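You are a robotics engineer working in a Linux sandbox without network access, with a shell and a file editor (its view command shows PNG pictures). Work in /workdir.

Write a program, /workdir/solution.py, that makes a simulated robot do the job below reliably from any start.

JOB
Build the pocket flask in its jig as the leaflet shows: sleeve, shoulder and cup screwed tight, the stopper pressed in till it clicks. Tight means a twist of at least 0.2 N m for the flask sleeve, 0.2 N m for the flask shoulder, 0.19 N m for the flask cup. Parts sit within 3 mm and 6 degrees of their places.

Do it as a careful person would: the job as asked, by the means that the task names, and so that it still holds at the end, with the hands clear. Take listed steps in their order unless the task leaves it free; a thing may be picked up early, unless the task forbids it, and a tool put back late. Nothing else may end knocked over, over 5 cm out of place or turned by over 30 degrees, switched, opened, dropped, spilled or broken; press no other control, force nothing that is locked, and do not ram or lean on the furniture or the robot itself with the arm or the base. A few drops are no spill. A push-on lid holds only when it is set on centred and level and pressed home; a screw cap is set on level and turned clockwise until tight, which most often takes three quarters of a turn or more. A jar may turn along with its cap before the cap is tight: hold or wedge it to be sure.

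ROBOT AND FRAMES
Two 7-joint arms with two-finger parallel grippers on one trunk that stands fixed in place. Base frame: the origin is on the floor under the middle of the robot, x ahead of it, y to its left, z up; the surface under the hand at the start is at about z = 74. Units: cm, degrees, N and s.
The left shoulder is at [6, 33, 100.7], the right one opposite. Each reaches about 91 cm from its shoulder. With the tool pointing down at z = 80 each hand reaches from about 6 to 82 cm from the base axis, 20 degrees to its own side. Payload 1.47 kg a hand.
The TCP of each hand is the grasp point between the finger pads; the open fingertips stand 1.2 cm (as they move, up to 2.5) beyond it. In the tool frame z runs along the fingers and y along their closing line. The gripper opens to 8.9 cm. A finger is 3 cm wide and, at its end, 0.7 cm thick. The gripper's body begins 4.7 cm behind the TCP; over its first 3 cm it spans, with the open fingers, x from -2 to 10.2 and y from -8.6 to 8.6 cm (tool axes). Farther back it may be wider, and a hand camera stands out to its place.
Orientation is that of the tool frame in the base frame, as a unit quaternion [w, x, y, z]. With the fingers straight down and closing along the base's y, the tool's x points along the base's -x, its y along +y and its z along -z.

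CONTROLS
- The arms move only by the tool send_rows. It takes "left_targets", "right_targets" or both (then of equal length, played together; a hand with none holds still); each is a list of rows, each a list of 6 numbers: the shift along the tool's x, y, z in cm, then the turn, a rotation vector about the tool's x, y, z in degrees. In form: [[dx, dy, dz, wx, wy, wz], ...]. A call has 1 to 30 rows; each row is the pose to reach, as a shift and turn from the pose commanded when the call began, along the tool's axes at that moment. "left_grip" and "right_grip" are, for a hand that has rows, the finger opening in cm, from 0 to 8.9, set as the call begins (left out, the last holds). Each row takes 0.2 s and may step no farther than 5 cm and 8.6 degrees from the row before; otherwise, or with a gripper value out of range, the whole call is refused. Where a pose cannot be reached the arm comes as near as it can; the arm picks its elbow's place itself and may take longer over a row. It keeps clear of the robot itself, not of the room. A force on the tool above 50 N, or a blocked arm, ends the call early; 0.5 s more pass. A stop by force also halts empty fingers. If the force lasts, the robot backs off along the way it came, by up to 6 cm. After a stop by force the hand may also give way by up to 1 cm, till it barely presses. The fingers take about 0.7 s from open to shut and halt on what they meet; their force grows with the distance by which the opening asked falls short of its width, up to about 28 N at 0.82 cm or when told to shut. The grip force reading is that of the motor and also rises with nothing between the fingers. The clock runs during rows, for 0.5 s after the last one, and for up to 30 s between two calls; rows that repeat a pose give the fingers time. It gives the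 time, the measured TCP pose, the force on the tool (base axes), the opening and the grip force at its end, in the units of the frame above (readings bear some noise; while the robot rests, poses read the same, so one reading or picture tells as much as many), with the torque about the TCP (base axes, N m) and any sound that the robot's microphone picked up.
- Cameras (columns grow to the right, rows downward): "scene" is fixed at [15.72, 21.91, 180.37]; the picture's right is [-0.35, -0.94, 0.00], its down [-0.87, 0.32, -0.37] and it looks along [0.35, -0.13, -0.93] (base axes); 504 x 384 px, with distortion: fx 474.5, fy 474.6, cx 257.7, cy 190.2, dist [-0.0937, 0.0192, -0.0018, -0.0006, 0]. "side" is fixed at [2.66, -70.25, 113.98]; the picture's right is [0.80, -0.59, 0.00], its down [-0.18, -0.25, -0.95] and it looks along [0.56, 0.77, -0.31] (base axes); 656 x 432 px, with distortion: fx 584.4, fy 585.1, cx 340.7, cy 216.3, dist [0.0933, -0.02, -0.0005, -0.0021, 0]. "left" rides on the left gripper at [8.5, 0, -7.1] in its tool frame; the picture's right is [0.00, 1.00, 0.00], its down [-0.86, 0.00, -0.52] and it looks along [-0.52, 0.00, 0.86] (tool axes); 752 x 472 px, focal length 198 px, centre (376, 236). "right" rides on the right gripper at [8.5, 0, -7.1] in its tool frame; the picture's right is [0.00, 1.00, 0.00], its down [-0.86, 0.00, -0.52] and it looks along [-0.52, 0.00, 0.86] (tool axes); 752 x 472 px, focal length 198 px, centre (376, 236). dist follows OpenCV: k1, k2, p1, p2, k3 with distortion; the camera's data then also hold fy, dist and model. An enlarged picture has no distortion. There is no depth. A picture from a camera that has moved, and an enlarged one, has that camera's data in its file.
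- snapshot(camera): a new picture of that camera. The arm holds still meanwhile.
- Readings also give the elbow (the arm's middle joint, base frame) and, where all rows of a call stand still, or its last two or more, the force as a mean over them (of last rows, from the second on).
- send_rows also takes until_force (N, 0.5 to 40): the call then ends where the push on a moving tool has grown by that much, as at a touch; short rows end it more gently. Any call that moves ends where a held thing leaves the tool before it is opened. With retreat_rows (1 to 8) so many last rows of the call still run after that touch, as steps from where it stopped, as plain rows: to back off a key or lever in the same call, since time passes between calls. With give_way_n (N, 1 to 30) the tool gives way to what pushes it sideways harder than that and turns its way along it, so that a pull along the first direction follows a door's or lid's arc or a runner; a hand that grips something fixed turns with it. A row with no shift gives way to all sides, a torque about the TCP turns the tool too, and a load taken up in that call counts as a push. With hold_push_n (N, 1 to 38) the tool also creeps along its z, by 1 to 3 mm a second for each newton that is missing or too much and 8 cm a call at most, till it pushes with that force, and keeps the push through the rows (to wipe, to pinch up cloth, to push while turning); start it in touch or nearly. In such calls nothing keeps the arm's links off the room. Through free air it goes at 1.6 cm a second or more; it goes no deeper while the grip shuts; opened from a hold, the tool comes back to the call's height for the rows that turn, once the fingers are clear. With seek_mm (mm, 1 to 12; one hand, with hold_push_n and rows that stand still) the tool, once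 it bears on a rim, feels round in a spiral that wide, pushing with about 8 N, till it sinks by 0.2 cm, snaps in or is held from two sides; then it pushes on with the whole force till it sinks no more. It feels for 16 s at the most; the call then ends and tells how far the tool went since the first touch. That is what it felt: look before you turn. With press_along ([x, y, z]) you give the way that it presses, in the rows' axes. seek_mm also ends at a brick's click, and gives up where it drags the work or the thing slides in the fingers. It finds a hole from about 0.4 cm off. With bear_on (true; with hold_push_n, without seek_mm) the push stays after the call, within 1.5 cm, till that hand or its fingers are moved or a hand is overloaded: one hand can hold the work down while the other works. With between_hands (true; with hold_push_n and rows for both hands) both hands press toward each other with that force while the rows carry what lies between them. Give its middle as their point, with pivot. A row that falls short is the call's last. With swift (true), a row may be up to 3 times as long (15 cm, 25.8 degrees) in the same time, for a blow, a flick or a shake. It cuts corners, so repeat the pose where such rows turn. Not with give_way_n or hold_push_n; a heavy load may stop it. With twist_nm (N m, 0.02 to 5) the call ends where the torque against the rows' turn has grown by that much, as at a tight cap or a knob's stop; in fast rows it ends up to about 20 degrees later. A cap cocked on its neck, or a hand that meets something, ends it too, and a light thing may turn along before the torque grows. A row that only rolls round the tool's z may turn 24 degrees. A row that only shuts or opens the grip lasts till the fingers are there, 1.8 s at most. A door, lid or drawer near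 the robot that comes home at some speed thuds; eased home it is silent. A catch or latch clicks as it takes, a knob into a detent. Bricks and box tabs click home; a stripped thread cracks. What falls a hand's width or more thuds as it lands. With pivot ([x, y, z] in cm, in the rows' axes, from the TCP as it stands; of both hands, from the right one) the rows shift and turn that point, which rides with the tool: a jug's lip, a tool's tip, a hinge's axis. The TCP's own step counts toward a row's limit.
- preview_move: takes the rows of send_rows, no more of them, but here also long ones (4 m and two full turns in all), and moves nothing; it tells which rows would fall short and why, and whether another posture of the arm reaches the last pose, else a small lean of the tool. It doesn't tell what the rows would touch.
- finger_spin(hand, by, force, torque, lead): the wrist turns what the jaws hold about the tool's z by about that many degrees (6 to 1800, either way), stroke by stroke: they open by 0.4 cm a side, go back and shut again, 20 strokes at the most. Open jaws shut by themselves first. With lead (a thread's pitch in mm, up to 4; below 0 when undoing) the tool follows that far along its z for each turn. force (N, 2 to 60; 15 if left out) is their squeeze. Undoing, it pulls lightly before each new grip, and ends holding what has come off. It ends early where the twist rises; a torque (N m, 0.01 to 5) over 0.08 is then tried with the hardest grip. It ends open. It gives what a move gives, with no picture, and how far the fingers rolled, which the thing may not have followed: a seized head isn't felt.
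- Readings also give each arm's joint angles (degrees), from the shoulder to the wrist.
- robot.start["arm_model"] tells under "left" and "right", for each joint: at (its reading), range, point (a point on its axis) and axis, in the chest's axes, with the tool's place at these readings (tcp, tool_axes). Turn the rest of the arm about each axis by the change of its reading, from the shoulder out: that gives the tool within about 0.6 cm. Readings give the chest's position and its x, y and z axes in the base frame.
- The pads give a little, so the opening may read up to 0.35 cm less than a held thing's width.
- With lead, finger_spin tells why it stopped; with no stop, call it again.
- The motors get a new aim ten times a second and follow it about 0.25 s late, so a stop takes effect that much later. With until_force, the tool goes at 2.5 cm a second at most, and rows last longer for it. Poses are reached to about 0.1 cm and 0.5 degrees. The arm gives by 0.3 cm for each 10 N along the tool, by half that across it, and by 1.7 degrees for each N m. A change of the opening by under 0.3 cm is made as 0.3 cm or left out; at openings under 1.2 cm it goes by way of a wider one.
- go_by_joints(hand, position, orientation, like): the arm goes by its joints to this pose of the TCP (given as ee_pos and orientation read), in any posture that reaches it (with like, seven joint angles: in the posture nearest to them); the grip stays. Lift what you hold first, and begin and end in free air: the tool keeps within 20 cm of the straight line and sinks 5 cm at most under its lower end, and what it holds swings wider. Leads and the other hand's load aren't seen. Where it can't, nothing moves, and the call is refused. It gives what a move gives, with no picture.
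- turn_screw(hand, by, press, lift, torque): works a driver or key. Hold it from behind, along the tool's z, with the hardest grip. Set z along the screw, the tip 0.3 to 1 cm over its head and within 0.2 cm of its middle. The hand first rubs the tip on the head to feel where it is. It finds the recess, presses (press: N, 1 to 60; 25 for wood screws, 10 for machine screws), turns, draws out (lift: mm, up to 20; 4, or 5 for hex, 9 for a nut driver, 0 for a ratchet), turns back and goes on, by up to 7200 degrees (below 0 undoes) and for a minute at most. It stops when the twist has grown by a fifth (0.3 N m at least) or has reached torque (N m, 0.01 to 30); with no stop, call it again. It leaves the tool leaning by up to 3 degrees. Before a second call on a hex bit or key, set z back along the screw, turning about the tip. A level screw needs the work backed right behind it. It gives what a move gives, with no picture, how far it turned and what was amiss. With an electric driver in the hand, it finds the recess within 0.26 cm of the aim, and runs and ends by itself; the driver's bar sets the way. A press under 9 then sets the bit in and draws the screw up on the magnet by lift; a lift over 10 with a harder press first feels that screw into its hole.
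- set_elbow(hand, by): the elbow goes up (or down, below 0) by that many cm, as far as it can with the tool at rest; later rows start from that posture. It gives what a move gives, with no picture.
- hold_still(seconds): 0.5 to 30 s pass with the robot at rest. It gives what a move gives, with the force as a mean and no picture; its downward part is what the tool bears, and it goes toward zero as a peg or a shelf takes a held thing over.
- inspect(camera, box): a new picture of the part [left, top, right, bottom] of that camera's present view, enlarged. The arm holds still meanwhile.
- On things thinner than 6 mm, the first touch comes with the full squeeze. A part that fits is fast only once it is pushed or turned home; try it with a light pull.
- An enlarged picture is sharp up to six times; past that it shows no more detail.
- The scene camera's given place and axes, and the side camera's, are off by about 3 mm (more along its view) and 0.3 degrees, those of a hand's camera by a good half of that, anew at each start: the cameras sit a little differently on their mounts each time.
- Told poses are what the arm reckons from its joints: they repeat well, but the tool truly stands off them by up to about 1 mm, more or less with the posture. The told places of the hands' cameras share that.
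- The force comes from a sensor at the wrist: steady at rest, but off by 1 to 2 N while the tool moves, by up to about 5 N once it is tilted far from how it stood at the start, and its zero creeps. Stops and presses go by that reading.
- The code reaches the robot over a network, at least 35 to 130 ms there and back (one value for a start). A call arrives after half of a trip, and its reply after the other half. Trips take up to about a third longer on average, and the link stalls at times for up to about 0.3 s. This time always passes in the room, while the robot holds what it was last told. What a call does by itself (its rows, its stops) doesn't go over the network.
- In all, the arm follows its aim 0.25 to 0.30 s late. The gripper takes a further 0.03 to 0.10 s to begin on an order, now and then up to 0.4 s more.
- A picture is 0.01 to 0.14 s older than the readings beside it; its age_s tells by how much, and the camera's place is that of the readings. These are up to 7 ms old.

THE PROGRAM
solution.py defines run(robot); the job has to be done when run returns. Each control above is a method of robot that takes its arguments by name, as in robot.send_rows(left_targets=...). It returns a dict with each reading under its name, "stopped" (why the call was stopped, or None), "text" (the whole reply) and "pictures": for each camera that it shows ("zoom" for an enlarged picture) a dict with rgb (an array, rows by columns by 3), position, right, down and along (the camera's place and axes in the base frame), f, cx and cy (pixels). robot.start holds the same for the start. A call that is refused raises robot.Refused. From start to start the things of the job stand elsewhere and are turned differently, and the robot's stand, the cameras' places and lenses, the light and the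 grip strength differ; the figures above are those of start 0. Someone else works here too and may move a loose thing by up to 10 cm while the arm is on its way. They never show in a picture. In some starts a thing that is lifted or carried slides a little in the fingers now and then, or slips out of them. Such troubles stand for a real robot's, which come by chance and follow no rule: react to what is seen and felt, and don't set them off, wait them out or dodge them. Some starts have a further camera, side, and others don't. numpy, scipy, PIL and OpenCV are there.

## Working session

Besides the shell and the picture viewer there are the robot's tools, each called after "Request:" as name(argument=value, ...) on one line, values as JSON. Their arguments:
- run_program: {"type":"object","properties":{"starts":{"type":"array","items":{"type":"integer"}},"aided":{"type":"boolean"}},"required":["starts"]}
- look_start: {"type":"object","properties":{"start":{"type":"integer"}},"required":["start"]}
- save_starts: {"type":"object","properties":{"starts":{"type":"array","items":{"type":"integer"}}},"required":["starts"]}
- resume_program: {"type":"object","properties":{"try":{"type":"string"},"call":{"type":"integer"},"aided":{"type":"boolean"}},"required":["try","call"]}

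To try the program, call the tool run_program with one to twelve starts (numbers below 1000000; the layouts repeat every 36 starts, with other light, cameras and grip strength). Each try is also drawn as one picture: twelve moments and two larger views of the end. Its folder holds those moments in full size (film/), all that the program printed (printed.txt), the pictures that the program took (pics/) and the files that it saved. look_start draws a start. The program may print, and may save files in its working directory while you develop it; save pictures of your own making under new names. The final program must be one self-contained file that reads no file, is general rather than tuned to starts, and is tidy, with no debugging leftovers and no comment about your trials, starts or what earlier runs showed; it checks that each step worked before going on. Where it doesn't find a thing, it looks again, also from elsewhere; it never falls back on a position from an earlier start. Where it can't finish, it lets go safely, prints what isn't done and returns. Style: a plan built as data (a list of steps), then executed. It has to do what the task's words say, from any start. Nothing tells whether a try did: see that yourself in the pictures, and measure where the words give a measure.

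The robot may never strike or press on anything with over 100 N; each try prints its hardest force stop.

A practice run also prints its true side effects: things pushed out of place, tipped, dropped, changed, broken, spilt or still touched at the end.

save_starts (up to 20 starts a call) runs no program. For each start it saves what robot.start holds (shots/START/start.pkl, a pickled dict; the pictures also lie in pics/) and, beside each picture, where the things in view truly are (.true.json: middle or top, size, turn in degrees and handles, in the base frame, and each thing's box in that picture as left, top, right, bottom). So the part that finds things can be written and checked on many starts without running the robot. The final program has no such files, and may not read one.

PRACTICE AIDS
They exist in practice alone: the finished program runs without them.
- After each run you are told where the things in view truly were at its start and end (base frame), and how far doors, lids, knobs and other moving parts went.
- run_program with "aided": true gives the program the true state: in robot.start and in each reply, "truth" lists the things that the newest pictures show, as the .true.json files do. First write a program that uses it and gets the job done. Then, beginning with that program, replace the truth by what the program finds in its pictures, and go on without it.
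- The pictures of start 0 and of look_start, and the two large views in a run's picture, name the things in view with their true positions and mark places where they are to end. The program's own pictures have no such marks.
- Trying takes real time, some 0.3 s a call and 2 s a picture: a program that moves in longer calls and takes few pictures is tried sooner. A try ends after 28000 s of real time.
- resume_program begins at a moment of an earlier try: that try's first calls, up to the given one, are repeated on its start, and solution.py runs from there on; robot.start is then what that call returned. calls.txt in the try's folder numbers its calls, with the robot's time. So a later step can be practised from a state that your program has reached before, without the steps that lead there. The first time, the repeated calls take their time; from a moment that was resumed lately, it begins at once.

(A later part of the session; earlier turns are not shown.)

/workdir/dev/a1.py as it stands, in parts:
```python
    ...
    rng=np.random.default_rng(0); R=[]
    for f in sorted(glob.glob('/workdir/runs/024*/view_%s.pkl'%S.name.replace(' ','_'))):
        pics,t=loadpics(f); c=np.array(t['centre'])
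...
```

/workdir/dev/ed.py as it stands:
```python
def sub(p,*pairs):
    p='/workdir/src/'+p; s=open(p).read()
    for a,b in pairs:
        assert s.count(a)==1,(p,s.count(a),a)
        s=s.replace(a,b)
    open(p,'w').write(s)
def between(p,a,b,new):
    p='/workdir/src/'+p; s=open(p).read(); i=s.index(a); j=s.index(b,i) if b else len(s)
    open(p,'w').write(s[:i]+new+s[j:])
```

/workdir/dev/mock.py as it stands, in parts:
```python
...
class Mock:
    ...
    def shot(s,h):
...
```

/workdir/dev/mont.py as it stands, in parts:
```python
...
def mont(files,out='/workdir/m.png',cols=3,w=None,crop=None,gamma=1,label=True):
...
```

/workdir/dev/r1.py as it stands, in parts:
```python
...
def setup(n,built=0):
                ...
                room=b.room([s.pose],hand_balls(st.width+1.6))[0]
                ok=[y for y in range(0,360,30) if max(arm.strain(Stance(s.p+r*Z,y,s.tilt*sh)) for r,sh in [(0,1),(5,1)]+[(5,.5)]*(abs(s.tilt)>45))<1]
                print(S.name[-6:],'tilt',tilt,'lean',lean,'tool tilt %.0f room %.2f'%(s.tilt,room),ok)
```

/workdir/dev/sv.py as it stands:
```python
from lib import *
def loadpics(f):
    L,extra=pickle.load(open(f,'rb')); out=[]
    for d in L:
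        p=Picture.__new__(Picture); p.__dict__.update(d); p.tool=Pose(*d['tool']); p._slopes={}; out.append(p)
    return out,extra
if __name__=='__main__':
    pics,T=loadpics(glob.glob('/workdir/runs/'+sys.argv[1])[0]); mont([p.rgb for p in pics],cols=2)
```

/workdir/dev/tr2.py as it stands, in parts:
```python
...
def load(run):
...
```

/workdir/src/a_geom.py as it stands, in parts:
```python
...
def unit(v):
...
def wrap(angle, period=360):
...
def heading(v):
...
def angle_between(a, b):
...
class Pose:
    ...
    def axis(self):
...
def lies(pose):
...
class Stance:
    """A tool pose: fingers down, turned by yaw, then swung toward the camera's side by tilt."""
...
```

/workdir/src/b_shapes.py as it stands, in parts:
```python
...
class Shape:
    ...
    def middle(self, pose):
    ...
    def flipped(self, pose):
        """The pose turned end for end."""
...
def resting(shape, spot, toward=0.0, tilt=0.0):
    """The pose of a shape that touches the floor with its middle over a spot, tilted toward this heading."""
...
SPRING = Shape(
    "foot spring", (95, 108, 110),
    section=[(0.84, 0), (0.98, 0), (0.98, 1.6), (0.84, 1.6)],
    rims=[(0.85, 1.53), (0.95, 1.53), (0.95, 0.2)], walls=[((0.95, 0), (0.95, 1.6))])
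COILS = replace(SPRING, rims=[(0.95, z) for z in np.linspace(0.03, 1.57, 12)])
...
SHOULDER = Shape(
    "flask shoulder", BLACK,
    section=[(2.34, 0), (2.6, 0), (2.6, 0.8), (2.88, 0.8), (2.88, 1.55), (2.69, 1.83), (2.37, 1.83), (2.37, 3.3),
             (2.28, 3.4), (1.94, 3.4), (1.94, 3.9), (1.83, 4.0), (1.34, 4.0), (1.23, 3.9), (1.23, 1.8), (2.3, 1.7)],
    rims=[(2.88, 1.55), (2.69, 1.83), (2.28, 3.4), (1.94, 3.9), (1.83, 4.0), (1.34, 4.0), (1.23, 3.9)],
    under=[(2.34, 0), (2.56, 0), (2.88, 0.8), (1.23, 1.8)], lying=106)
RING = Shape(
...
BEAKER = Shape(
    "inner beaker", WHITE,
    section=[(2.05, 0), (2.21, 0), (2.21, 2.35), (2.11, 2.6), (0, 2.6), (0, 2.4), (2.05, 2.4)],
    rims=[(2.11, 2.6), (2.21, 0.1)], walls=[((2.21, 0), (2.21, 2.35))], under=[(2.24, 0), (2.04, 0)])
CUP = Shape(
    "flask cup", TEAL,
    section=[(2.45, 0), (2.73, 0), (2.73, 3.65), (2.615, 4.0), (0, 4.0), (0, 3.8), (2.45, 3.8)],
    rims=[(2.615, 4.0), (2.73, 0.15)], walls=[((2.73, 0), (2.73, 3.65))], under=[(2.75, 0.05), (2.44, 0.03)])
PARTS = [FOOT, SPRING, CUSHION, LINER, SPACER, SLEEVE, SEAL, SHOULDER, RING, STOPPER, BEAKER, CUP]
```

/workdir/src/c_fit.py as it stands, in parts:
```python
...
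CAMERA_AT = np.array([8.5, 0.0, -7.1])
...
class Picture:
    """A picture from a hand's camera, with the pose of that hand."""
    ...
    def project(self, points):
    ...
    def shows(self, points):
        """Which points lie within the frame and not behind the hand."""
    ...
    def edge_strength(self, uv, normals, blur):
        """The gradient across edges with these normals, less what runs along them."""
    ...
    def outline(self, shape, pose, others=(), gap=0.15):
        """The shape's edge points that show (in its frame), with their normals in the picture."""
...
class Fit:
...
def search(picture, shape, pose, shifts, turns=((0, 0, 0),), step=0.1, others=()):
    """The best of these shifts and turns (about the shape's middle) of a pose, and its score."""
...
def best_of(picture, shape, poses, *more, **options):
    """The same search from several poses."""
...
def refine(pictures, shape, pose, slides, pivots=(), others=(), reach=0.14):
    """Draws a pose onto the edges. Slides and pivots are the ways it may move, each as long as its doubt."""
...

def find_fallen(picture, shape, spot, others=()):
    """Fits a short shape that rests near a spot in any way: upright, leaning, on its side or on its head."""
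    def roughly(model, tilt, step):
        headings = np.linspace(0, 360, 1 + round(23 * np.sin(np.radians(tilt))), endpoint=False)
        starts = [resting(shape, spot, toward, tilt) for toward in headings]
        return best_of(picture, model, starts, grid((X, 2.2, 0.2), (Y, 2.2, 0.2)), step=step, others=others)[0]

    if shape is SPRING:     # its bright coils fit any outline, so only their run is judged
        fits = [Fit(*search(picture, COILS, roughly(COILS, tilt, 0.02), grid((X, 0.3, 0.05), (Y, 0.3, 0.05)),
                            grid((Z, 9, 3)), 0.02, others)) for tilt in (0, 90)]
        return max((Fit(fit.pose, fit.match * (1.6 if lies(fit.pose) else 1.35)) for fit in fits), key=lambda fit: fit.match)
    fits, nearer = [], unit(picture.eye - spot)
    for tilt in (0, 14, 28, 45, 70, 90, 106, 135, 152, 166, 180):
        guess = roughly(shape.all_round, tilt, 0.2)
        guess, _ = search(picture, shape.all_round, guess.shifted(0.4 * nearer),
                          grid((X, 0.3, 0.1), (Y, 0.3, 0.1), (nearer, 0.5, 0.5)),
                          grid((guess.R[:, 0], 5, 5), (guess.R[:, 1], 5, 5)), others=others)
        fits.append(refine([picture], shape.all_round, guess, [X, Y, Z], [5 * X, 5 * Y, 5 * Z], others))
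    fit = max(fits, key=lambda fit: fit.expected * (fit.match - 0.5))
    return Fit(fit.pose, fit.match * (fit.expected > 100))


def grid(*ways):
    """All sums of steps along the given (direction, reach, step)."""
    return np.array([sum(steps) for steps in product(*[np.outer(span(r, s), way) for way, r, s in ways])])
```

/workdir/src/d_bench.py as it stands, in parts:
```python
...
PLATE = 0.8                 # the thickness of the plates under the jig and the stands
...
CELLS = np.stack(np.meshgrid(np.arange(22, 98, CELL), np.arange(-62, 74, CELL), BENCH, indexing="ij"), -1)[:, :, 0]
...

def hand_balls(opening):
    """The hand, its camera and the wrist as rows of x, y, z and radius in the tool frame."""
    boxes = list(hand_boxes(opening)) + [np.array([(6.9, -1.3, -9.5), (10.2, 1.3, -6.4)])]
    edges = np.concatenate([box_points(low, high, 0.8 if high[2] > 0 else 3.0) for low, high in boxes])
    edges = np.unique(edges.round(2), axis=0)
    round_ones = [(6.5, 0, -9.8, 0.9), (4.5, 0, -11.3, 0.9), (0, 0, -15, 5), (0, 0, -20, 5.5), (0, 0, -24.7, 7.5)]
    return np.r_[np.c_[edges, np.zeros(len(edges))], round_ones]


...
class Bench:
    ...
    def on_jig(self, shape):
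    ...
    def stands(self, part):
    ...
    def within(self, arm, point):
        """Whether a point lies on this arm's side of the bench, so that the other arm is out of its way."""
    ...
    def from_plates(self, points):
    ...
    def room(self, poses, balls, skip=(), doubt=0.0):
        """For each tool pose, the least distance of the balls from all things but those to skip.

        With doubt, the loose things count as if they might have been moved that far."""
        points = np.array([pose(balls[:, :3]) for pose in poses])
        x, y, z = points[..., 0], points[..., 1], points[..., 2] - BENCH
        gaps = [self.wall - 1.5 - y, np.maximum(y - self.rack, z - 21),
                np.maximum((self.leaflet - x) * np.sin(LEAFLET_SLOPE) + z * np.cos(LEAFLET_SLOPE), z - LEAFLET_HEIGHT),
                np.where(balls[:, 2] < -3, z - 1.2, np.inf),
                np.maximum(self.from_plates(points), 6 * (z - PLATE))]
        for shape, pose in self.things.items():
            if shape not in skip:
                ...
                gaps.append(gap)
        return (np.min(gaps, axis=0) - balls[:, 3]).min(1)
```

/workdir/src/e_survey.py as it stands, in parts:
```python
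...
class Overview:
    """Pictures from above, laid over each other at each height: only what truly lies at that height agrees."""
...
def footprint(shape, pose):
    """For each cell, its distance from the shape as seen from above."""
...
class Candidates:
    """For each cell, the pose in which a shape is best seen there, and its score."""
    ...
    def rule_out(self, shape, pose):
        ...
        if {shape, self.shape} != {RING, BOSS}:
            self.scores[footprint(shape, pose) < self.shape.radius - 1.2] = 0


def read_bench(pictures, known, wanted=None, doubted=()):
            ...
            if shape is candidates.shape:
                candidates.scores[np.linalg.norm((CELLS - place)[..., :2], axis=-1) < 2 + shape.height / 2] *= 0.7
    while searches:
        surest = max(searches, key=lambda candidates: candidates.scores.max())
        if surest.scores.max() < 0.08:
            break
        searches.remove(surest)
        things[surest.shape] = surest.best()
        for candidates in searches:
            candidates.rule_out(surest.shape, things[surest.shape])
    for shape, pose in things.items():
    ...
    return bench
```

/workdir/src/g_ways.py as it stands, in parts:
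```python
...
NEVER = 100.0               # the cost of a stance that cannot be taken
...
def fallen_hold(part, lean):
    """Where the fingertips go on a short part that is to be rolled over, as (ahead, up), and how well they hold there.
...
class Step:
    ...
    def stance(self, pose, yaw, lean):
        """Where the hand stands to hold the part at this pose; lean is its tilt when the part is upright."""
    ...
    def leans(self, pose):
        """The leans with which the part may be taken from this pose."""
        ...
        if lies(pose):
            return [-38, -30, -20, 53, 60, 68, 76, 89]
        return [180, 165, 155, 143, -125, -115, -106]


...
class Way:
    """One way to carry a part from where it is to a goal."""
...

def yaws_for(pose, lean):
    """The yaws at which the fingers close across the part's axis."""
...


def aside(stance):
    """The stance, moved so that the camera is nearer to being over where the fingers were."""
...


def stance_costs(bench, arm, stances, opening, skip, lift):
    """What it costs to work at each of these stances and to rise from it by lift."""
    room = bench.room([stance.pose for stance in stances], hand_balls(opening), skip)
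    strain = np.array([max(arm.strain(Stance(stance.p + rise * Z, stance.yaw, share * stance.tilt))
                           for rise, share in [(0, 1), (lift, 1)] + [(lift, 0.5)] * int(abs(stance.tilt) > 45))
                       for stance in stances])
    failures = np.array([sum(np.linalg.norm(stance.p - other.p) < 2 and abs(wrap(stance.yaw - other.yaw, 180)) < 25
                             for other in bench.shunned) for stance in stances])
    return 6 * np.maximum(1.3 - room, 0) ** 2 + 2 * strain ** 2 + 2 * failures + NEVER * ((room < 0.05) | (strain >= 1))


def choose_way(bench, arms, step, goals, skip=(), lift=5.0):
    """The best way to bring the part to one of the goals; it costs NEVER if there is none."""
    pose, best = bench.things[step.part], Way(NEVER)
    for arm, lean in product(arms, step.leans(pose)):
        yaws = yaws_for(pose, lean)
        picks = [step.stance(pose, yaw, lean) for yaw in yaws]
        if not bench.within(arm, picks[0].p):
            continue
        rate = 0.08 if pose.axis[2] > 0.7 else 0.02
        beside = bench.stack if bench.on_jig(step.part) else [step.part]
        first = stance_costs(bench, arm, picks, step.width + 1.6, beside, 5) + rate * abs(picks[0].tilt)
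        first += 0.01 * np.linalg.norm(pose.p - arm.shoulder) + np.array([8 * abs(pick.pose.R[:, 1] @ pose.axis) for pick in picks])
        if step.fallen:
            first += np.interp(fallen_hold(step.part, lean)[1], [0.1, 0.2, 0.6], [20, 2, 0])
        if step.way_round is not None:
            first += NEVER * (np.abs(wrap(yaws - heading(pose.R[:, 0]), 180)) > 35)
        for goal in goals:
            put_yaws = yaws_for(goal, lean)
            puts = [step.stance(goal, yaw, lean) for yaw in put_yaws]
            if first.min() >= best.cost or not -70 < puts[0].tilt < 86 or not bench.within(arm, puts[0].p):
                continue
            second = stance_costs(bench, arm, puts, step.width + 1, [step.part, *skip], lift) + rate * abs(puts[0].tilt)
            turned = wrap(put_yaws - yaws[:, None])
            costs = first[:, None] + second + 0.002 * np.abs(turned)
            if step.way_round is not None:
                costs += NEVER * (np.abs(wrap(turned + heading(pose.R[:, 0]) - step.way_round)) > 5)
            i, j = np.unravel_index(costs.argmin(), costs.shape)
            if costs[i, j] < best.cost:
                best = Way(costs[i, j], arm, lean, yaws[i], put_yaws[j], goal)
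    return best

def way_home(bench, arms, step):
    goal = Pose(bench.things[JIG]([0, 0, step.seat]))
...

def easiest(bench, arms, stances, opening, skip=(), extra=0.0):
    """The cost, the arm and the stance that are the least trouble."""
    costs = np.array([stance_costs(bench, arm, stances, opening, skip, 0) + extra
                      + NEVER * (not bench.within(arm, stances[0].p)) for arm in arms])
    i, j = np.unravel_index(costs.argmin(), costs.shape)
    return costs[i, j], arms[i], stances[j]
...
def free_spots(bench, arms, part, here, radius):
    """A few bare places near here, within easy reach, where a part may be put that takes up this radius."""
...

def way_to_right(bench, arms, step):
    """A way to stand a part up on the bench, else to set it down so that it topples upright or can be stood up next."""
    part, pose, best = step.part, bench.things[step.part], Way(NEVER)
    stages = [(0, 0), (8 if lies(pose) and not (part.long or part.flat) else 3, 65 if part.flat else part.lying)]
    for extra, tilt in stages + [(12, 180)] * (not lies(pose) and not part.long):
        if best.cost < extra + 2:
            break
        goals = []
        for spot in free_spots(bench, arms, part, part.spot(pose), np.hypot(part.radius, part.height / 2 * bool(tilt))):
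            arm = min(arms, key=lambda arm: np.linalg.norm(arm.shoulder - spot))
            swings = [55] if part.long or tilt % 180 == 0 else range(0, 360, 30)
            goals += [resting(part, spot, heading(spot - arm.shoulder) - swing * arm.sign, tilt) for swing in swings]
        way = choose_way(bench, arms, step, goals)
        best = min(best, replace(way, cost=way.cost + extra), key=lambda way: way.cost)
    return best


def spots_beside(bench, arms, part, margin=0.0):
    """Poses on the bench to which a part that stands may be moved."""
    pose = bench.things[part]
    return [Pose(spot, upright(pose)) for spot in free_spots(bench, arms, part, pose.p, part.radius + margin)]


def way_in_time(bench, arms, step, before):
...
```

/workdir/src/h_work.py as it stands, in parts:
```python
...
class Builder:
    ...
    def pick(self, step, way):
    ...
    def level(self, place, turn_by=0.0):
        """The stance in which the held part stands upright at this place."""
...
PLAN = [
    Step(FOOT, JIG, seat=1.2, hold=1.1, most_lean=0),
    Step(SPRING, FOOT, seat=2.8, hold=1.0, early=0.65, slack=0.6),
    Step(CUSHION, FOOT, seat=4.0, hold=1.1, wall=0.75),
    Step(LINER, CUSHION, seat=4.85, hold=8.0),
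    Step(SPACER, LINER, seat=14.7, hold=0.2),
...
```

```bash
cd /workdir/dev && sed -i 's/\[(5,.5)\]\*(abs(s.tilt)>45)/[(5,.5)]*int(abs(s.tilt)>45)/' r1.py && python3 r1.py
```

```text
r ring tilt 180 lean 143 tool tilt -37 room 0.69 [90, 120, 150, 180, 210, 240, 270, 300]
r ring tilt 180 lean 155 tool tilt -25 room 3.16 [90, 120, 150, 180, 210, 240, 270, 300, 330]
r ring tilt 180 lean -106 tool tilt 74 room -2.37 [90, 120, 300, 330]
r ring tilt 180 lean -115 tool tilt 65 room -0.60 [60, 90, 120, 300, 330]
r ring tilt 65 lean 143 tool tilt 78 room -3.38 [90, 300, 330]
r ring tilt 65 lean 155 tool tilt 90 room -7.15 [90, 300, 330]
r ring tilt 65 lean -106 tool tilt -41 room 0.09 [90, 120, 150, 180, 210, 240, 270, 300]
r ring tilt 65 lean -115 tool tilt -50 room -1.98 [120, 150, 180, 210, 240, 270, 300]
k seal tilt 180 lean 143 tool tilt -37 room 0.84 [90, 120, 150, 180, 210, 240, 270, 300]
k seal tilt 180 lean 155 tool tilt -25 room 3.32 [90, 120, 150, 180, 210, 240, 270, 300, 330]
k seal tilt 180 lean -106 tool tilt 74 room -2.32 [90, 120, 300, 330]
k seal tilt 180 lean -115 tool tilt 65 room -0.53 [60, 90, 120, 300, 330]
k seal tilt 65 lean 143 tool tilt 78 room -4.17 [90, 300, 330]
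k seal tilt 65 lean 155 tool tilt 90 room -8.07 [90, 300, 330]
k seal tilt 65 lean -106 tool tilt -41 room -0.46 [90, 120, 150, 180, 210, 240, 270, 300]
k seal tilt 65 lean -115 tool tilt -50 room -2.64 [120, 150, 180, 210, 240, 270, 300]
oulder tilt 180 lean 143 tool tilt -37 room 1.17 [90, 120, 150, 180, 210, 240, 270, 300]
oulder tilt 180 lean 155 tool tilt -25 room 3.83 [90, 120, 150, 180, 210, 240, 270, 300, 330]
oulder tilt 180 lean -106 tool tilt 74 room -1.29 [90, 120, 300, 330]
oulder tilt 180 lean -115 tool tilt 65 room 0.31 [60, 90, 120, 300, 330]
oulder tilt 108 lean 76 tool tilt -32 room 2.54 [90, 120, 150, 180, 210, 240, 270, 300, 330]
oulder tilt 108 lean 68 tool tilt -40 room 0.72 [90, 120, 150, 180, 210, 240, 270, 300]
oulder tilt 108 lean -38 tool tilt 70 room -1.26 [90, 120, 300, 330]
oulder tilt 108 lean -30 tool tilt 78 room -2.78 [90, 120, 300, 330]
oulder tilt 108 lean 155 tool tilt 47 room 3.96 [60, 90, 120, 300, 330]
oulder tilt 0 lean 76 tool tilt 76 room -2.74 [90, 120, 300, 330]
oulder tilt 0 lean 68 tool tilt 68 room -1.25 [90, 120, 300, 330]
oulder tilt 0 lean -38 tool tilt -38 room 0.39 [90, 120, 150, 180, 210, 240, 270, 300]
oulder tilt 0 lean -30 tool tilt -30 room 2.04 [90, 120, 150, 180, 210, 240, 270, 300, 330]
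```

```bash
cd /workdir && ls runs/025_start0/film | head -20; python3 - <<'EOF'
import sys; sys.path.insert(0,'/workdir/dev')
from lib import *
import glob
print(json.load(open('/workdir/start0/pics/000_side.json')).keys())
EOF
```

```text
00_0s.png
01_102s.png
02_298s.png
03_558s.png
04_880s.png
05_1348s.png
06_1861s.png
07_2589s.png
08_2874s.png
09_3037s.png
10_3691s.png
11_3856s.png
dict_keys(['position', 'right', 'down', 'along', 'f', 'cx', 'cy', 'fy', 'dist', 'model', 'age_s'])
```

View /workdir/runs/025_start0/film.png

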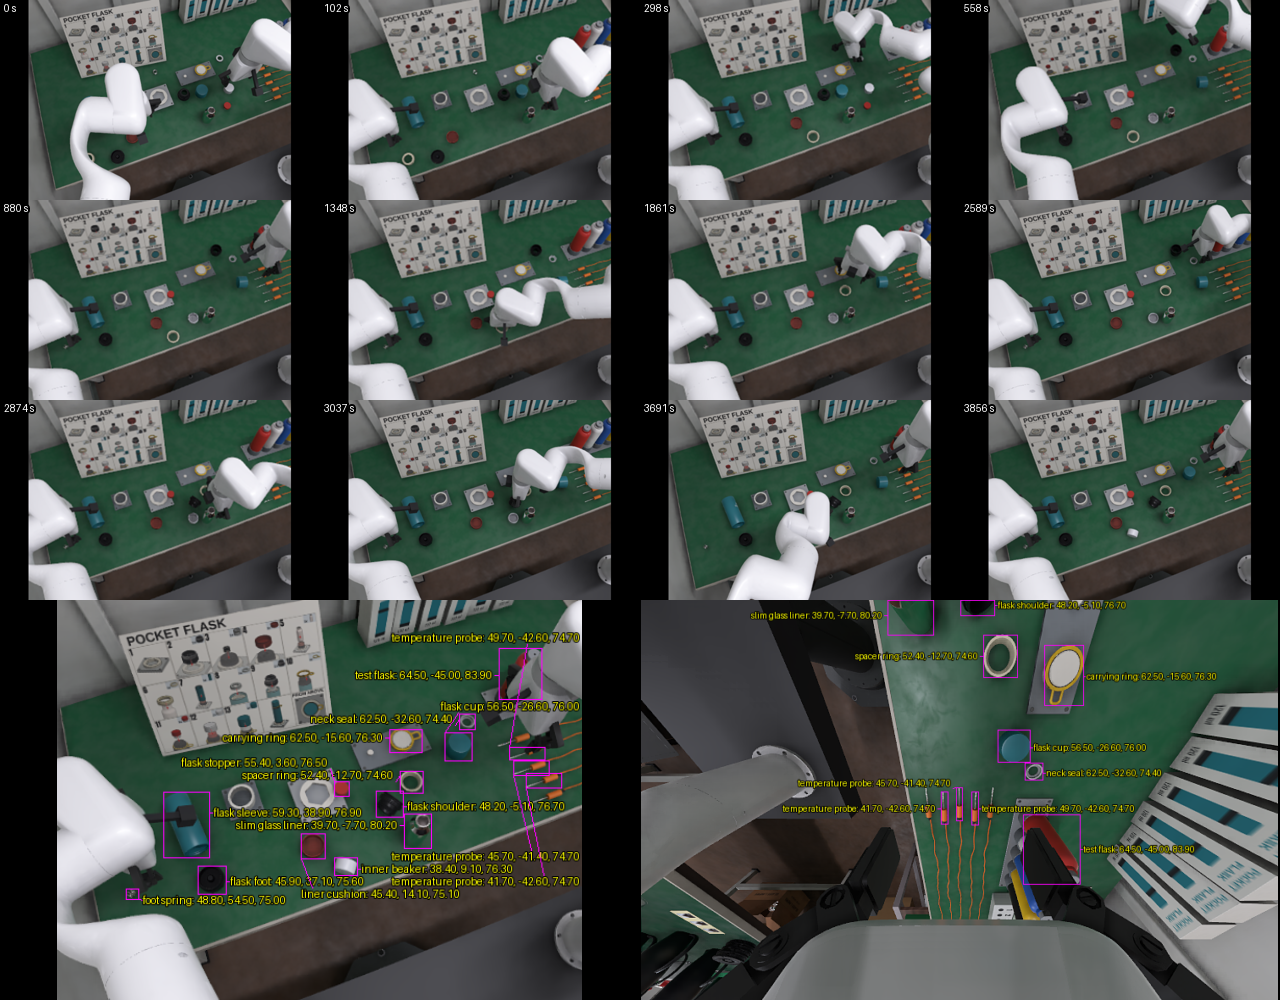

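```bash
cd /workdir/dev && ls ../runs/025_start0/pics | tail -4; cat tr2.py | head -12; cat > pa.py <<'EOF'
from sv import *
from PIL import Image
from functools import lru_cache
@lru_cache
def trace(run):
    out=[]
    with open(f'/workdir/runs/{run}/trace.pkl','rb') as f:
        while True:
            try: out.append(pickle.load(f))
            except EOFError: return out
def picat(run,n,mount=CAMERA_AT):
    T=trace(run); e=T[n]; side=e[2]['camera']; shot=dict(list(e[3]['pictures'].values())[0])
    k=sum(1 for x in T[1:n+1] if x[3]['pictures']); fs=sorted(glob.glob(f'/workdir/runs/{run}/pics/*.png'),key=lambda f:int(os.path.basename(f).split('_')[0]))
    for f in fs:
        j=json.load(open(f[:-4]+'.json'))
        if np.allclose(j['position'],shot['position'],atol=.011) and abs(j['cx']-shot['cx'])<.2 and abs(j['f']-shot['f'])<.2: break
    else: raise KeyError(n)
    shot['rgb']=np.array(Image.open(f).convert('RGB')); r=[x for x in T[:n+1] if side+'_ee_pos' in x[3]][-1][3]
    return Picture(shot,r[side+'_ee_pos'],r[side+'_gripper_width'],mount)
if __name__=='__main__':
    mont([picat(sys.argv[1],int(n)).rgb[36:436,176:576] for n in sys.argv[2:]],cols=4)
EOF
python3 pa.py 025_start0 1007 1072 1076 1110 1114 809 857 127
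```

```text
996_left.json
996_left.png
998_left.json
998_left.png
import sys,pickle,numpy as np
np.set_printoptions(precision=2,suppress=True,linewidth=220)
def load(run):
    f=open(f'/workdir/runs/{run}/trace.pkl','rb'); out=[]
    while True:
        try: out.append(pickle.load(f))
        except EOFError: return out
if __name__=='__main__':
  T=load(sys.argv[1])
  for n,name,k,d in T[int(sys.argv[2]):int(sys.argv[3])+1]:
    side=k.get('hand') or ('left' if 'left_targets' in k else 'right' if 'right_targets' in k else None)
    if not side or side+'_ee_pos' not in d: print(n,name); continue
```

View /workdir/m.png

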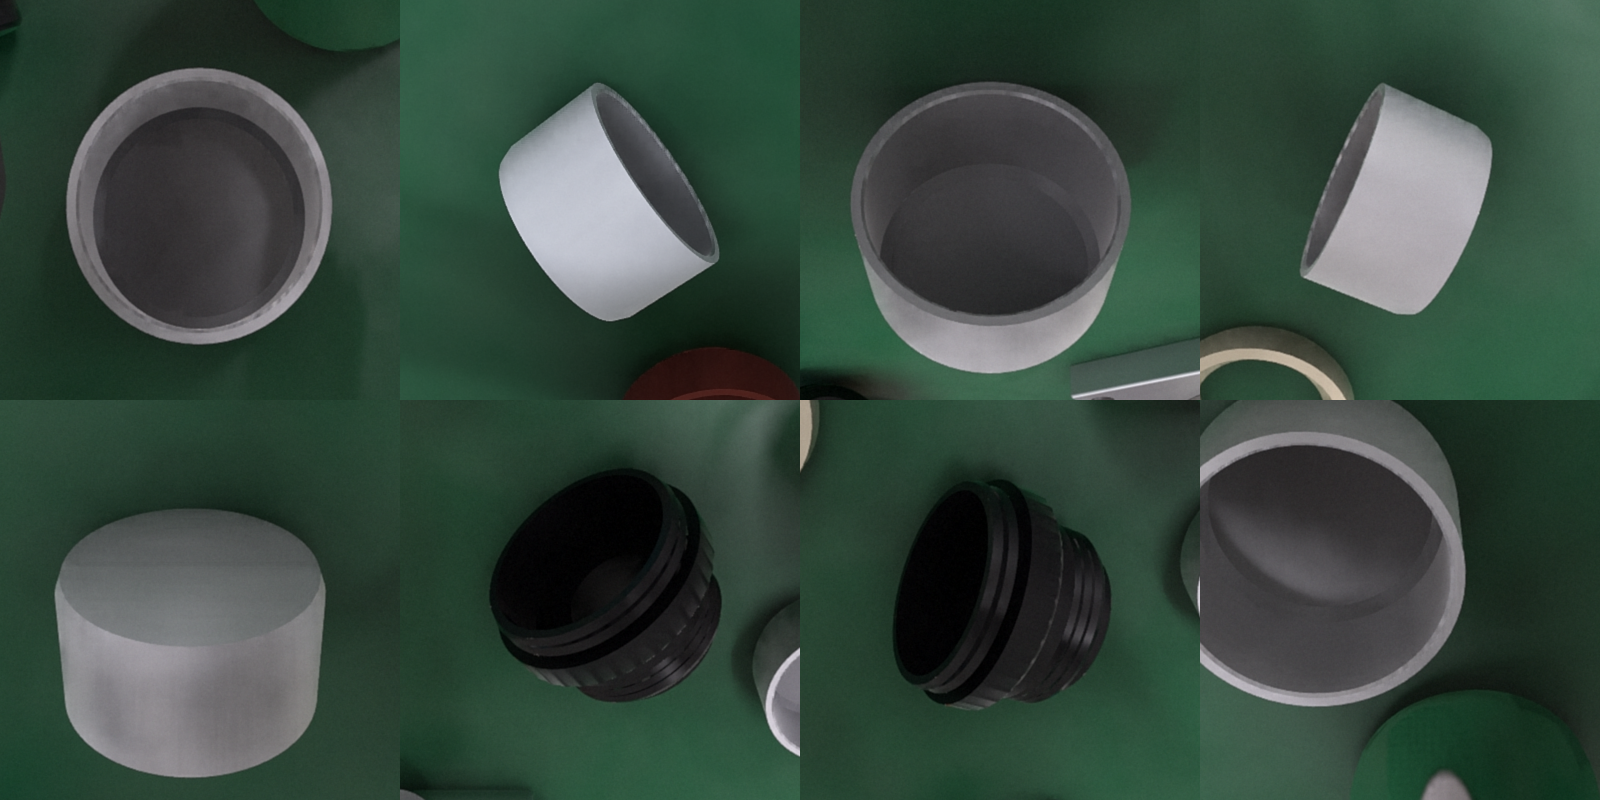

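```bash
cd /workdir/dev && cat > a3.py <<'EOF'
from pa import *
for S,r0 in ((BEAKER,2.04),(CUP,2.44)):
    zs=np.arange(S.height-0.9,S.height,0.04); rs=np.arange(r0-.4,r0+.1,.03); M=[]; rim=[]
    for f in sorted(glob.glob('/workdir/runs/024*/view_%s.pkl'%S.name.replace(' ','_'))):
        pics,t=loadpics(f)
        if t['tilt']<170: continue
        for p in pics:
            c=np.array(t['centre']); g,_=search(p,S.all_round,resting(S,np.r_[c[:2],74],0,180),grid((X,.4,.03),(Y,.4,.03)),step=.04)
            def sc(r,z):
                pts,n=p.outline(replace(S,rims=[(r,z)],walls=[]),g); pts,n=(pts,n) if len(pts)>8 else p.outline(replace(S,rims=[(r0-.05,z)],walls=[]),g)
                if len(pts)<8: return 0
                s=p.edge_strength(p.project(g(pts))[None],n[None],1.0); return (s/(s+.02)).mean()
            M.append([[sc(r,z) for r in rs] for z in zs]); r2=np.arange(r0-.1,r0+.4,.02); z2=np.arange(-.04,.16,.04); rim.append([[sc(r,z) for r in r2] for z in z2])
    for M,rs,zs in ((M,rs,zs),(rim,r2,z2)):
      M=np.mean(M,0); mx=(M==ndimage.maximum_filter(M,(3,3)))
      print(S.name,sorted([(round(float(rs[j]),2),round(float(zs[i]),2),round(float(M[i,j]),2)) for i,j in zip(*np.nonzero(mx))],key=lambda e:-e[2])[:6])
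EOF
python3 a3.py
```

```text
inner beaker [(2.12, 2.58, 0.76), (1.82, 2.38, 0.44), (2.03, 2.22, 0.43), (2.0, 2.14, 0.42), (2.12, 2.14, 0.36), (1.76, 1.74, 0.21)]
inner beaker [(2.24, 0.0, 0.92), (2.02, 0.08, 0.84), (2.06, 0.12, 0.84), (2.2, 0.12, 0.82), (2.42, -0.04, 0.1)]
flask cup [(2.52, 3.78, 0.74), (2.4, 3.54, 0.63), (2.43, 3.62, 0.63), (2.22, 3.78, 0.51), (2.25, 3.86, 0.51), (2.13, 3.1, 0.41)]
flask cup [(2.42, 0.08, 0.9), (2.74, 0.0, 0.88), (2.7, 0.12, 0.85)]
```

```bash
cd /workdir/dev && cat > p1.py <<'EOF'
from ed import *
sub('b_shapes.py',
('''    section=[(2.05, 0), (2.21, 0), (2.21, 2.35), (2.11, 2.6), (0, 2.6), (0, 2.4), (2.05, 2.4)],''',
 '''    section=[(2.02, 0), (2.21, 0), (2.21, 2.35), (2.11, 2.6), (0, 2.6), (0, 2.38), (1.82, 2.38), (2.02, 2.18)],'''),
('under=[(2.24, 0), (2.04, 0)]','under=[(2.24, 0), (2.03, 0.05), (2.02, 2.18)]'),
('''    section=[(2.45, 0), (2.73, 0), (2.73, 3.65), (2.615, 4.0), (0, 4.0), (0, 3.8), (2.45, 3.8)],''',
 '''    section=[(2.42, 0), (2.73, 0), (2.73, 3.65), (2.615, 4.0), (0, 4.0), (0, 3.78), (2.22, 3.78), (2.42, 3.58)],'''),
('under=[(2.75, 0.05), (2.44, 0.03)]','under=[(2.74, 0.05), (2.42, 0.06), (2.42, 3.58)]'))
between('c_fit.py','def find_fallen','def grid','''def find_fallen(picture, shape, spot, others=()):
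    """Fits a short shape that rests near a spot in any way: upright, leaning, on its side or on its head."""
    def roughly(model, tilt, step):
        headings = np.linspace(0, 360, 1 + round(23 * np.sin(np.radians(tilt))), endpoint=False)
        starts = [resting(shape, spot, toward, tilt) for toward in headings]
        return best_of(picture, model, starts, grid((X, 2.2, 0.2), (Y, 2.2, 0.2)), step=step, others=others)[0]

    def closely(pose):
        nearer = unit(picture.eye - spot)
        guess, _ = search(picture, shape.all_round, pose, grid((X, 0.3, 0.1), (Y, 0.3, 0.1), (nearer, 0.5, 0.5)) + 0.3 * nearer,
                          grid((pose.R[:, 0], 5, 5), (pose.R[:, 1], 5, 5)), others=others)
        return refine([picture], shape.all_round, guess, [X, Y, Z], [5 * X, 5 * Y, 5 * Z], others)

    def merit(fit):
        return fit.expected * (fit.match - 0.4)

    if shape is SPRING:     # its bright coils fit any outline, so only their run is judged
        fits = [Fit(*search(picture, COILS, roughly(COILS, tilt, 0.02), grid((X, 0.3, 0.05), (Y, 0.3, 0.05)),
                            grid((Z, 9, 3)), 0.02, others)) for tilt in (0, 90)]
        return max((Fit(fit.pose, fit.match * (1.35 if lies(fit.pose) else 1.14)) for fit in fits), key=lambda fit: fit.match)
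    fit = max((closely(roughly(shape.all_round, tilt, 0.2)) for tilt in (0, 14, 28, 45, 70, 90, 108, 135, 152, 166, 180)), key=merit)
    fit = max(fit, closely(shape.flipped(fit.pose)), key=merit)
    tilt = angle_between(fit.pose.axis, Z)
    for even in (0, shape.lying, 180):
        pose = resting(shape, shape.spot(fit.pose), heading(fit.pose.axis), even)
        if abs(tilt - even) < 4 and shape.middle(fit.pose)[2] < shape.middle(pose)[2] + 0.45:   # it rests on the bench
            guess, _ = search(picture, shape.all_round, pose, grid((X, 0.5, 0.05), (Y, 0.5, 0.05)), others=others)
            fit = replace(fit, pose=refine([picture], shape.all_round, guess, [X, Y], [3 * Z], others).pose)
    return Fit(fit.pose, fit.match * (fit.expected > 100))


''')
sub('b_shapes.py',('lying=106','lying=108'))
EOF
python3 p1.py; cat > a3.py <<'EOF'
from pa import *
for n,S,spot in ((1007,BEAKER,(41.7,-1.9)),(1072,BEAKER,(38.9,9.5)),(1076,BEAKER,(38.9,9.5)),(1110,BEAKER,(47,-18.9)),(1114,BEAKER,(47,-18.9)),(1129,BEAKER,(38.5,9.2)),(809,SHOULDER,(48.2,-5)),(857,SHOULDER,(48.2,-5))):
    f=find_fallen(picat('025_start0',n),S,np.r_[spot,74]); print(n,S.middle(f.pose).round(2),f.pose.axis.round(2),round(f.match,2))
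EOF
(OMP_NUM_THREADS=1 python3 a3.py > /tmp/a1.txt; OMP_NUM_THREADS=1 python3 a1.py seal >> /tmp/a1.txt &  OMP_NUM_THREADS=1 python3 a1.py beaker cup > /tmp/a2.txt; wait); cat /tmp/a1.txt /tmp/a2.txt; ls ../runs/025_start0/surv* | head -3
```

```text
1007 [41.76 -1.87 75.3 ] [ 0.  0. -1.] 0.9
1072 [38.64  9.36 76.21] [ 0.8 -0.6  0. ] 0.74
1076 [39.03  9.21 76.21] [ 0.8 -0.6  0. ] 0.84
1110 [ 46.76 -18.77  76.21] [-0.76  0.65  0.  ] 0.75
1114 [ 46.96 -18.92  76.21] [-0.76  0.65  0.  ] 0.78
1129 [38.18  9.08 76.69] [ 0.8  -0.6  -0.01] 0.76
809 [48.28 -4.89 76.66] [-0.49  0.81 -0.31] 0.75
857 [48.35 -4.89 76.66] [-0.49  0.81 -0.31] 0.75
neck seal [0.86, 0.89, 0.91, 0.93, 0.93, 0.94, 0.94, 0.94, 0.95, 0.95, 0.95, 0.95, 0.96, 0.96, 0.97]
inner beaker [0.67, 0.75, 0.78, 0.81, 0.82, 0.83, 0.84, 0.87, 0.88, 0.88, 0.88, 0.9, 0.91, 0.92, 0.92]
flask cup [0.7, 0.71, 0.77, 0.81, 0.82, 0.86, 0.95, 0.95, 0.95, 0.96, 0.96, 0.97, 0.97, 0.98, 0.99]
../runs/025_start0/survey068.pkl
../runs/025_start0/survey1039.pkl
../runs/025_start0/survey115.pkl
```

```bash
cd /workdir/dev && cat > a4.py <<'EOF'
from sv import *
pics,T=loadpics('/workdir/runs/025_start0/survey115.pkl'); ov=Overview(pics); P=np.array([48.8,54.5,75])
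plates=np.zeros(CELLS.shape[:2],bool); c=Candidates(ov,SPRING,plates,True)
s=c.scores.copy()
for k in range(8):
    cell=np.unravel_index(s.argmax(),s.shape); print(CELLS[cell][:2],round(float(s[cell]),2),c.poses[c.choice[cell]].axis.round(1)); s[np.linalg.norm(CELLS-CELLS[cell],axis=-1)<3]=0
print(c.scores[np.linalg.norm((CELLS-P)[...,:2],axis=-1)<2].max())
ims=[]
for p in pics:
    if p.shows(P[None])[0]:
        u=p.project(P).astype(int); im=p.rgb[max(u[1]-25,0):u[1]+25,max(u[0]-25,0):u[0]+25]; ims.append(cv2.resize(im,(200,200),interpolation=cv2.INTER_CUBIC)); print(u,np.linalg.norm(P-p.eye).round())
mont(ims,cols=6)
EOF
python3 a4.py; grep SURVEY -A1 ../runs/025_start0/log.txt | head -4 | cut -c1-420
```

```text
[62.4 -6.4] 0.46 [0. 0. 1.]
[61.2  9.2] 0.42 [1. 0. 0.]
[58.2 26. ] 0.34 [-1.  0.  0.]
[57.  13.6] 0.34 [0. 1. 0.]
[61.6 29. ] 0.33 [0. 1. 0.]
[ 59.  -13.6] 0.33 [ 1.  -0.3  0. ]
[75.8 12.8] 0.33 [-1.   0.3  0. ]
[61.4 22.4] 0.31 [-0. -1.  0.]
0.2542185395956039
[412 110] 44.0
[347 110] 43.0
[281 111] 46.0
[205  30] 61.0
[256   8] 60.0
SURVEY [56.6  9.2] wall 53.8 rack -49.0 leaflet 18.6
    ring[37.4  9.4 74.6] cushi[45.6 14.2 75.1] seal[ 63.8 -32.6  74.4] liner[39.8 -7.6 80.2] sleev[59.2 39.2 76.9][1.  0.1 0. ] ring[ 62.6 -14.6  76.2] foot[45.8 37.4 75.6] beake[41.6 -2.  75.3] sprin[57.8 52.  75. ][0.7 0.7 0. ] stopp[55.4  3.6 76.1] cup[ 50.  -30.4  76. ] shoul[ 70.4 -26.   76. ]
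--
SURVEY [56.6  9.2] wall 53.8 rack -48.8 leaflet 18.4
```

View /workdir/m.png

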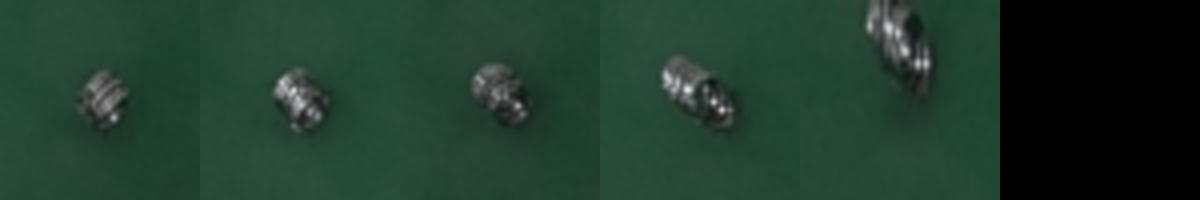

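```bash
cd /workdir/dev && cat > p1.py <<'EOF'
from ed import *
sub('e_survey.py',('self.scores[footprint(shape, pose) < self.shape.radius - 1.2] = 0','self.scores[footprint(shape, pose) < self.shape.radius / 2] = 0'),
('< 2 + shape.height / 2] *= 0.7','< 2 + shape.height / 2] *= 0.6'),
('''        if surest.scores.max() < 0.08:
            break
        searches.remove(surest)
''','''        searches.remove(surest)
        if surest.scores.max() < (0.02 if surest.shape is wanted else 0.08):
            continue
'''))
sub('d_bench.py',('def hand_balls(opening)','@cache\ndef hand_balls(opening)'),
('''                np.where(balls[:, 2] < -3, z - 1.2, np.inf),
                np.maximum(self.from_plates(points), 6 * (z - PLATE))]
''','''                np.where(behind, 2 * (z - np.minimum(radii, 4.5) - 0.3) + radii, np.inf),
                np.maximum(self.from_plates(points), np.where(behind, 2 * (z - 2 * PLATE), 6 * (z - PLATE)))]
'''),
('''        gaps = [self.wall''','''        behind, radii = balls[:, 2] < -3, balls[:, 3]     # only the fingers may touch the bench
        gaps = [self.wall'''),
('return (np.min(gaps, axis=0) - balls[:, 3]).min(1)','return (np.min(gaps, axis=0) - radii).min(1)'))
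sub('g_ways.py',('''            return [-38, -30, -20, 53, 60, 68, 76, 89]
        return [180, 165, 155, 143, -125, -115, -106]''','''            return [-41, -34, -27, 48, 55, 62, 75, 89]
        return [180, 165, 155, 147, 140, -135, -125, -116]'''))
between('g_ways.py','def yaws_for','def aside','''def yaws_for(pose, lean, level=0.7):
    """The yaws at which the fingers close across the part's axis; all, if that stands at least so level."""
    return np.array([heading(pose.axis) + 180 * (lean > 0)]) if abs(pose.axis[2]) < level else np.arange(0, 360, 10.0)


''')
between('g_ways.py','def stance_costs','def way_home','''def stance_costs(bench, arm, stances, opening, skip, lift):
    """What it costs to work at each of these stances and to rise from it by lift."""
    strain = np.array([max(arm.strain(Stance(stance.p + rise * Z, stance.yaw, share * stance.tilt))
                           for rise, share in [(0, 1), (lift, 1)] + [(lift, 0.5)] * int(abs(stance.tilt) > 45))
                       if bench.within(arm, stance.p) and -70 < stance.tilt < 86 else 1 for stance in stances])
    costs, able = np.full(len(stances), NEVER), [stances[k] for k in np.flatnonzero(strain < 1)]
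    if able:
        room = bench.room([stance.pose for stance in able], hand_balls(opening), skip)
        failures = np.array([sum(np.linalg.norm(stance.p - other.p) < 2 and abs(wrap(stance.yaw - other.yaw, 180)) < 25
                                 for other in bench.shunned) for stance in able])
        costs[strain < 1] = 6 * np.maximum(1.3 - room, 0) ** 2 + 2 * failures + NEVER * (room < 0.05)
    return costs + 2 * strain ** 2


def choose_way(bench, arms, step, goals, skip=(), lift=5.0):
    """The best way to bring the part to one of the goals; it costs NEVER if there is none."""
    pose, best = bench.things[step.part], Way(NEVER)
    rate = 0.08 if bench.stands(step.part) else 0.02    # the cost of a degree of tilt
    beside = bench.stack if bench.on_jig(step.part) else [step.part]
    for arm, lean in product(arms, step.leans(pose)):
        yaws = yaws_for(pose, lean)
        picks = [step.stance(pose, yaw, lean) for yaw in yaws]
        first = stance_costs(bench, arm, picks, step.width + 1.6, beside, 5) + 0.01 * np.linalg.norm(pose.p - arm.shoulder)
        first += [rate * abs(pick.tilt) + 8 * abs(pick.pose.R[:, 1] @ pose.axis) for pick in picks]
        if step.fallen:
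            first += np.interp(fallen_hold(step.part, lean)[1], [0.1, 0.2, 0.6], [20, 2, 0])
        if step.way_round is not None:
            first += NEVER * (np.abs(wrap(yaws - heading(pose.R[:, 0]), 180)) > 35)
        ends = [(yaw, goal) for goal in goals for yaw in yaws_for(goal, lean, level=0.99)]
        if first.min() >= best.cost or not ends:
            continue
        puts = [step.stance(goal, yaw, lean) for yaw, goal in ends]
        second = stance_costs(bench, arm, puts, step.width + 1, [step.part, *skip], lift) + [rate * abs(put.tilt) for put in puts]
        turned = wrap(np.array([put.yaw for put in puts]) - yaws[:, None])
        costs = first[:, None] + second + 0.002 * np.abs(turned)
        if step.way_round is not None:
            costs += NEVER * (np.abs(wrap(turned + heading(pose.R[:, 0]) - step.way_round)) > 5)
        i, j = np.unravel_index(costs.argmin(), costs.shape)
        if costs[i, j] < best.cost:
            best = Way(costs[i, j], arm, lean, yaws[i], *ends[j])
    return best


''')
sub('g_ways.py',('''    costs = np.array([stance_costs(bench, arm, stances, opening, skip, 0) + extra
                      + NEVER * (not bench.within(arm, stances[0].p)) for arm in arms])
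''','''    costs = np.array([stance_costs(bench, arm, stances, opening, skip, 0) + extra for arm in arms])
'''))
between('g_ways.py','def way_to_right','def spots_beside','''def way_to_right(bench, arms, step):
    """A way to stand a part up on the bench, or to let it go so that it topples upright, else to bring it nearer to that."""
    part, pose, best = step.part, bench.things[step.part], Way(NEVER)
    if part.long:
        stages = [(0, 0, 0), (3, 90, 0)]    # what is added to the cost, the tilt and the height at which it is let go
    elif lies(pose):
        stages = [(0, 0, 0), (1.5, 24, 0), (12, part.lying, 0)]
    else:
        stages = ([(0, 67, 1.0), (1.5, 67, 2.2)] if part.flat else [(0, part.lying, 0)]) + [(12, 180, 0)]
    for extra, tilt, height in stages:
        if best.cost < extra + 2:
            break
        goals = []
        for spot in free_spots(bench, arms, part, part.spot(pose), np.hypot(part.radius, part.height / 2 * bool(tilt))):
            arm = min(arms, key=lambda arm: np.linalg.norm(arm.shoulder - spot))
            swings = [55] if part.long or tilt % 180 == 0 else range(0, 360, 15)
            goals += [resting(part, spot + height * Z, heading(spot - arm.shoulder) - swing * arm.sign, tilt) for swing in swings]
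        way = choose_way(bench, arms, step, goals)
        best = min(best, replace(way, cost=way.cost + extra), key=lambda way: way.cost)
    return best


''')
EOF
python3 p1.py; cat > r2.py <<'EOF'
from r1 import *
rng=np.random.default_rng(int(sys.argv[1]))
for n in map(int,sys.argv[2:]):
  out=[]
  for k,tilt in ((0,180),(1,90),(4,180),(6,180),(7,180),(9,180),(10,180),(11,180)):
    b,arms=setup(n,k); S=PLAN[k].part; st=replace(PLAN[k],wall=0.,fallen=True); b.things[S]=resting(S,S.spot(b.things[S]),rng.uniform(0,360),tilt); txt=''; t0=time.time()
    for i in range(4):
        w=way_to_right(b,arms,st)
        if not w.arm: txt+=' NONE'; break
        t=angle_between(w.goal.axis,Z); txt+=' %.0f@%d>%.0f'%(w.cost,w.lean,t); b.things[S]=w.goal
        if t<70: break
    out.append(S.name.split()[-1][:4]+txt)
  print(n,' | '.join(out),'%.0fs'%(time.time()-t0),flush=True)
EOF
(OMP_NUM_THREADS=1 python3 r2.py 0 0 1 2 3 4 5 > /tmp/a1.txt & OMP_NUM_THREADS=1 python3 r2.py 1 6 7 8 9 12 23 > /tmp/a2.txt; wait); cat /tmp/a1.txt /tmp/a2.txt
```

```text
0 foot 3@140>90 5@89>24 | spri 5@75>24 | ring 6@140>67 | seal 13@180>180 13@180>180 13@180>180 13@180>180 | shou 2@-135>108 NONE | stop 4@-116>90 3@48>0 | beak 3@140>90 5@89>24 | cup 3@-125>90 3@62>0 1s
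1 foot 3@140>90 4@89>24 | spri 5@75>24 | ring 5@140>67 | seal 15@155>180 7@-116>67 | shou 2@-135>108 4@75>24 | stop 5@140>90 3@48>0 | beak 3@140>90 4@75>24 | cup 3@147>90 3@55>0 1s
2 foot 3@140>90 3@55>0 | spri NONE | ring 7@140>67 | seal 6@-116>67 | shou 2@-135>108 4@89>24 | stop 5@140>90 3@48>0 | beak 3@-125>90 3@48>0 | cup 3@140>90 3@-41>0 1s
3 foot 3@140>90 3@-41>0 | spri 6@89>24 | ring 5@140>67 | seal 14@165>180 7@-116>67 | shou 2@140>108 NONE | stop 4@140>90 NONE | beak 3@140>90 4@89>24 | cup 3@147>90 6@89>24 0s
4 foot 3@-125>90 3@55>0 | spri 6@89>24 | ring 7@140>67 | seal 14@180>180 8@-116>67 | shou 2@140>108 NONE | stop 5@140>90 NONE | beak 3@140>90 4@75>24 | cup 2@140>90 NONE 0s
5 foot 3@147>90 4@62>0 | spri 5@75>24 | ring 6@140>67 | seal 13@180>180 7@-116>67 | shou 2@140>108 5@75>24 | stop 7@147>90 3@48>0 | beak 3@140>90 3@-34>0 | cup 3@-125>90 4@62>0 1s
6 foot 2@-125>90 3@55>0 | spri 6@89>24 | ring 6@-116>67 | seal 6@-116>67 | shou 2@-135>108 4@75>24 | stop 3@-116>90 3@-41>0 | beak 3@140>90 3@55>0 | cup 3@-125>90 3@55>0 1s
7 foot 3@140>90 3@55>24 | spri NONE | ring 11@140>67 | seal 6@-116>67 | shou 2@-135>108 4@75>24 | stop 5@147>90 3@55>0 | beak 3@140>90 3@48>0 | cup 3@140>90 6@89>24 1s
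8 foot 3@140>90 3@55>0 | spri 4@75>24 | ring 6@-116>67 | seal 14@165>180 9@-116>67 | shou 3@155>108 4@75>24 | stop 3@-116>90 3@62>0 | beak 3@140>90 4@89>24 | cup 3@140>90 3@48>0 1s
9 foot 3@140>90 NONE | spri 5@75>24 | ring 5@140>67 | seal 6@-116>67 | shou 2@-135>108 NONE | stop 4@-116>90 3@48>0 | beak 3@-125>90 3@-41>0 | cup 3@140>90 4@75>24 1s
12 foot 3@147>90 3@55>0 | spri 5@75>24 | ring 5@140>67 | seal 15@155>180 7@-116>67 | shou 2@140>108 4@89>24 | stop 4@-116>90 3@48>0 | beak 3@140>90 3@48>0 | cup 3@140>90 6@89>24 1s
23 foot 2@140>90 3@62>0 | spri 5@75>24 | ring 5@140>67 | seal NONE | shou 2@140>108 4@75>24 | stop 4@-125>90 3@62>0 | beak 3@140>90 3@-41>0 | cup NONE 0s
```

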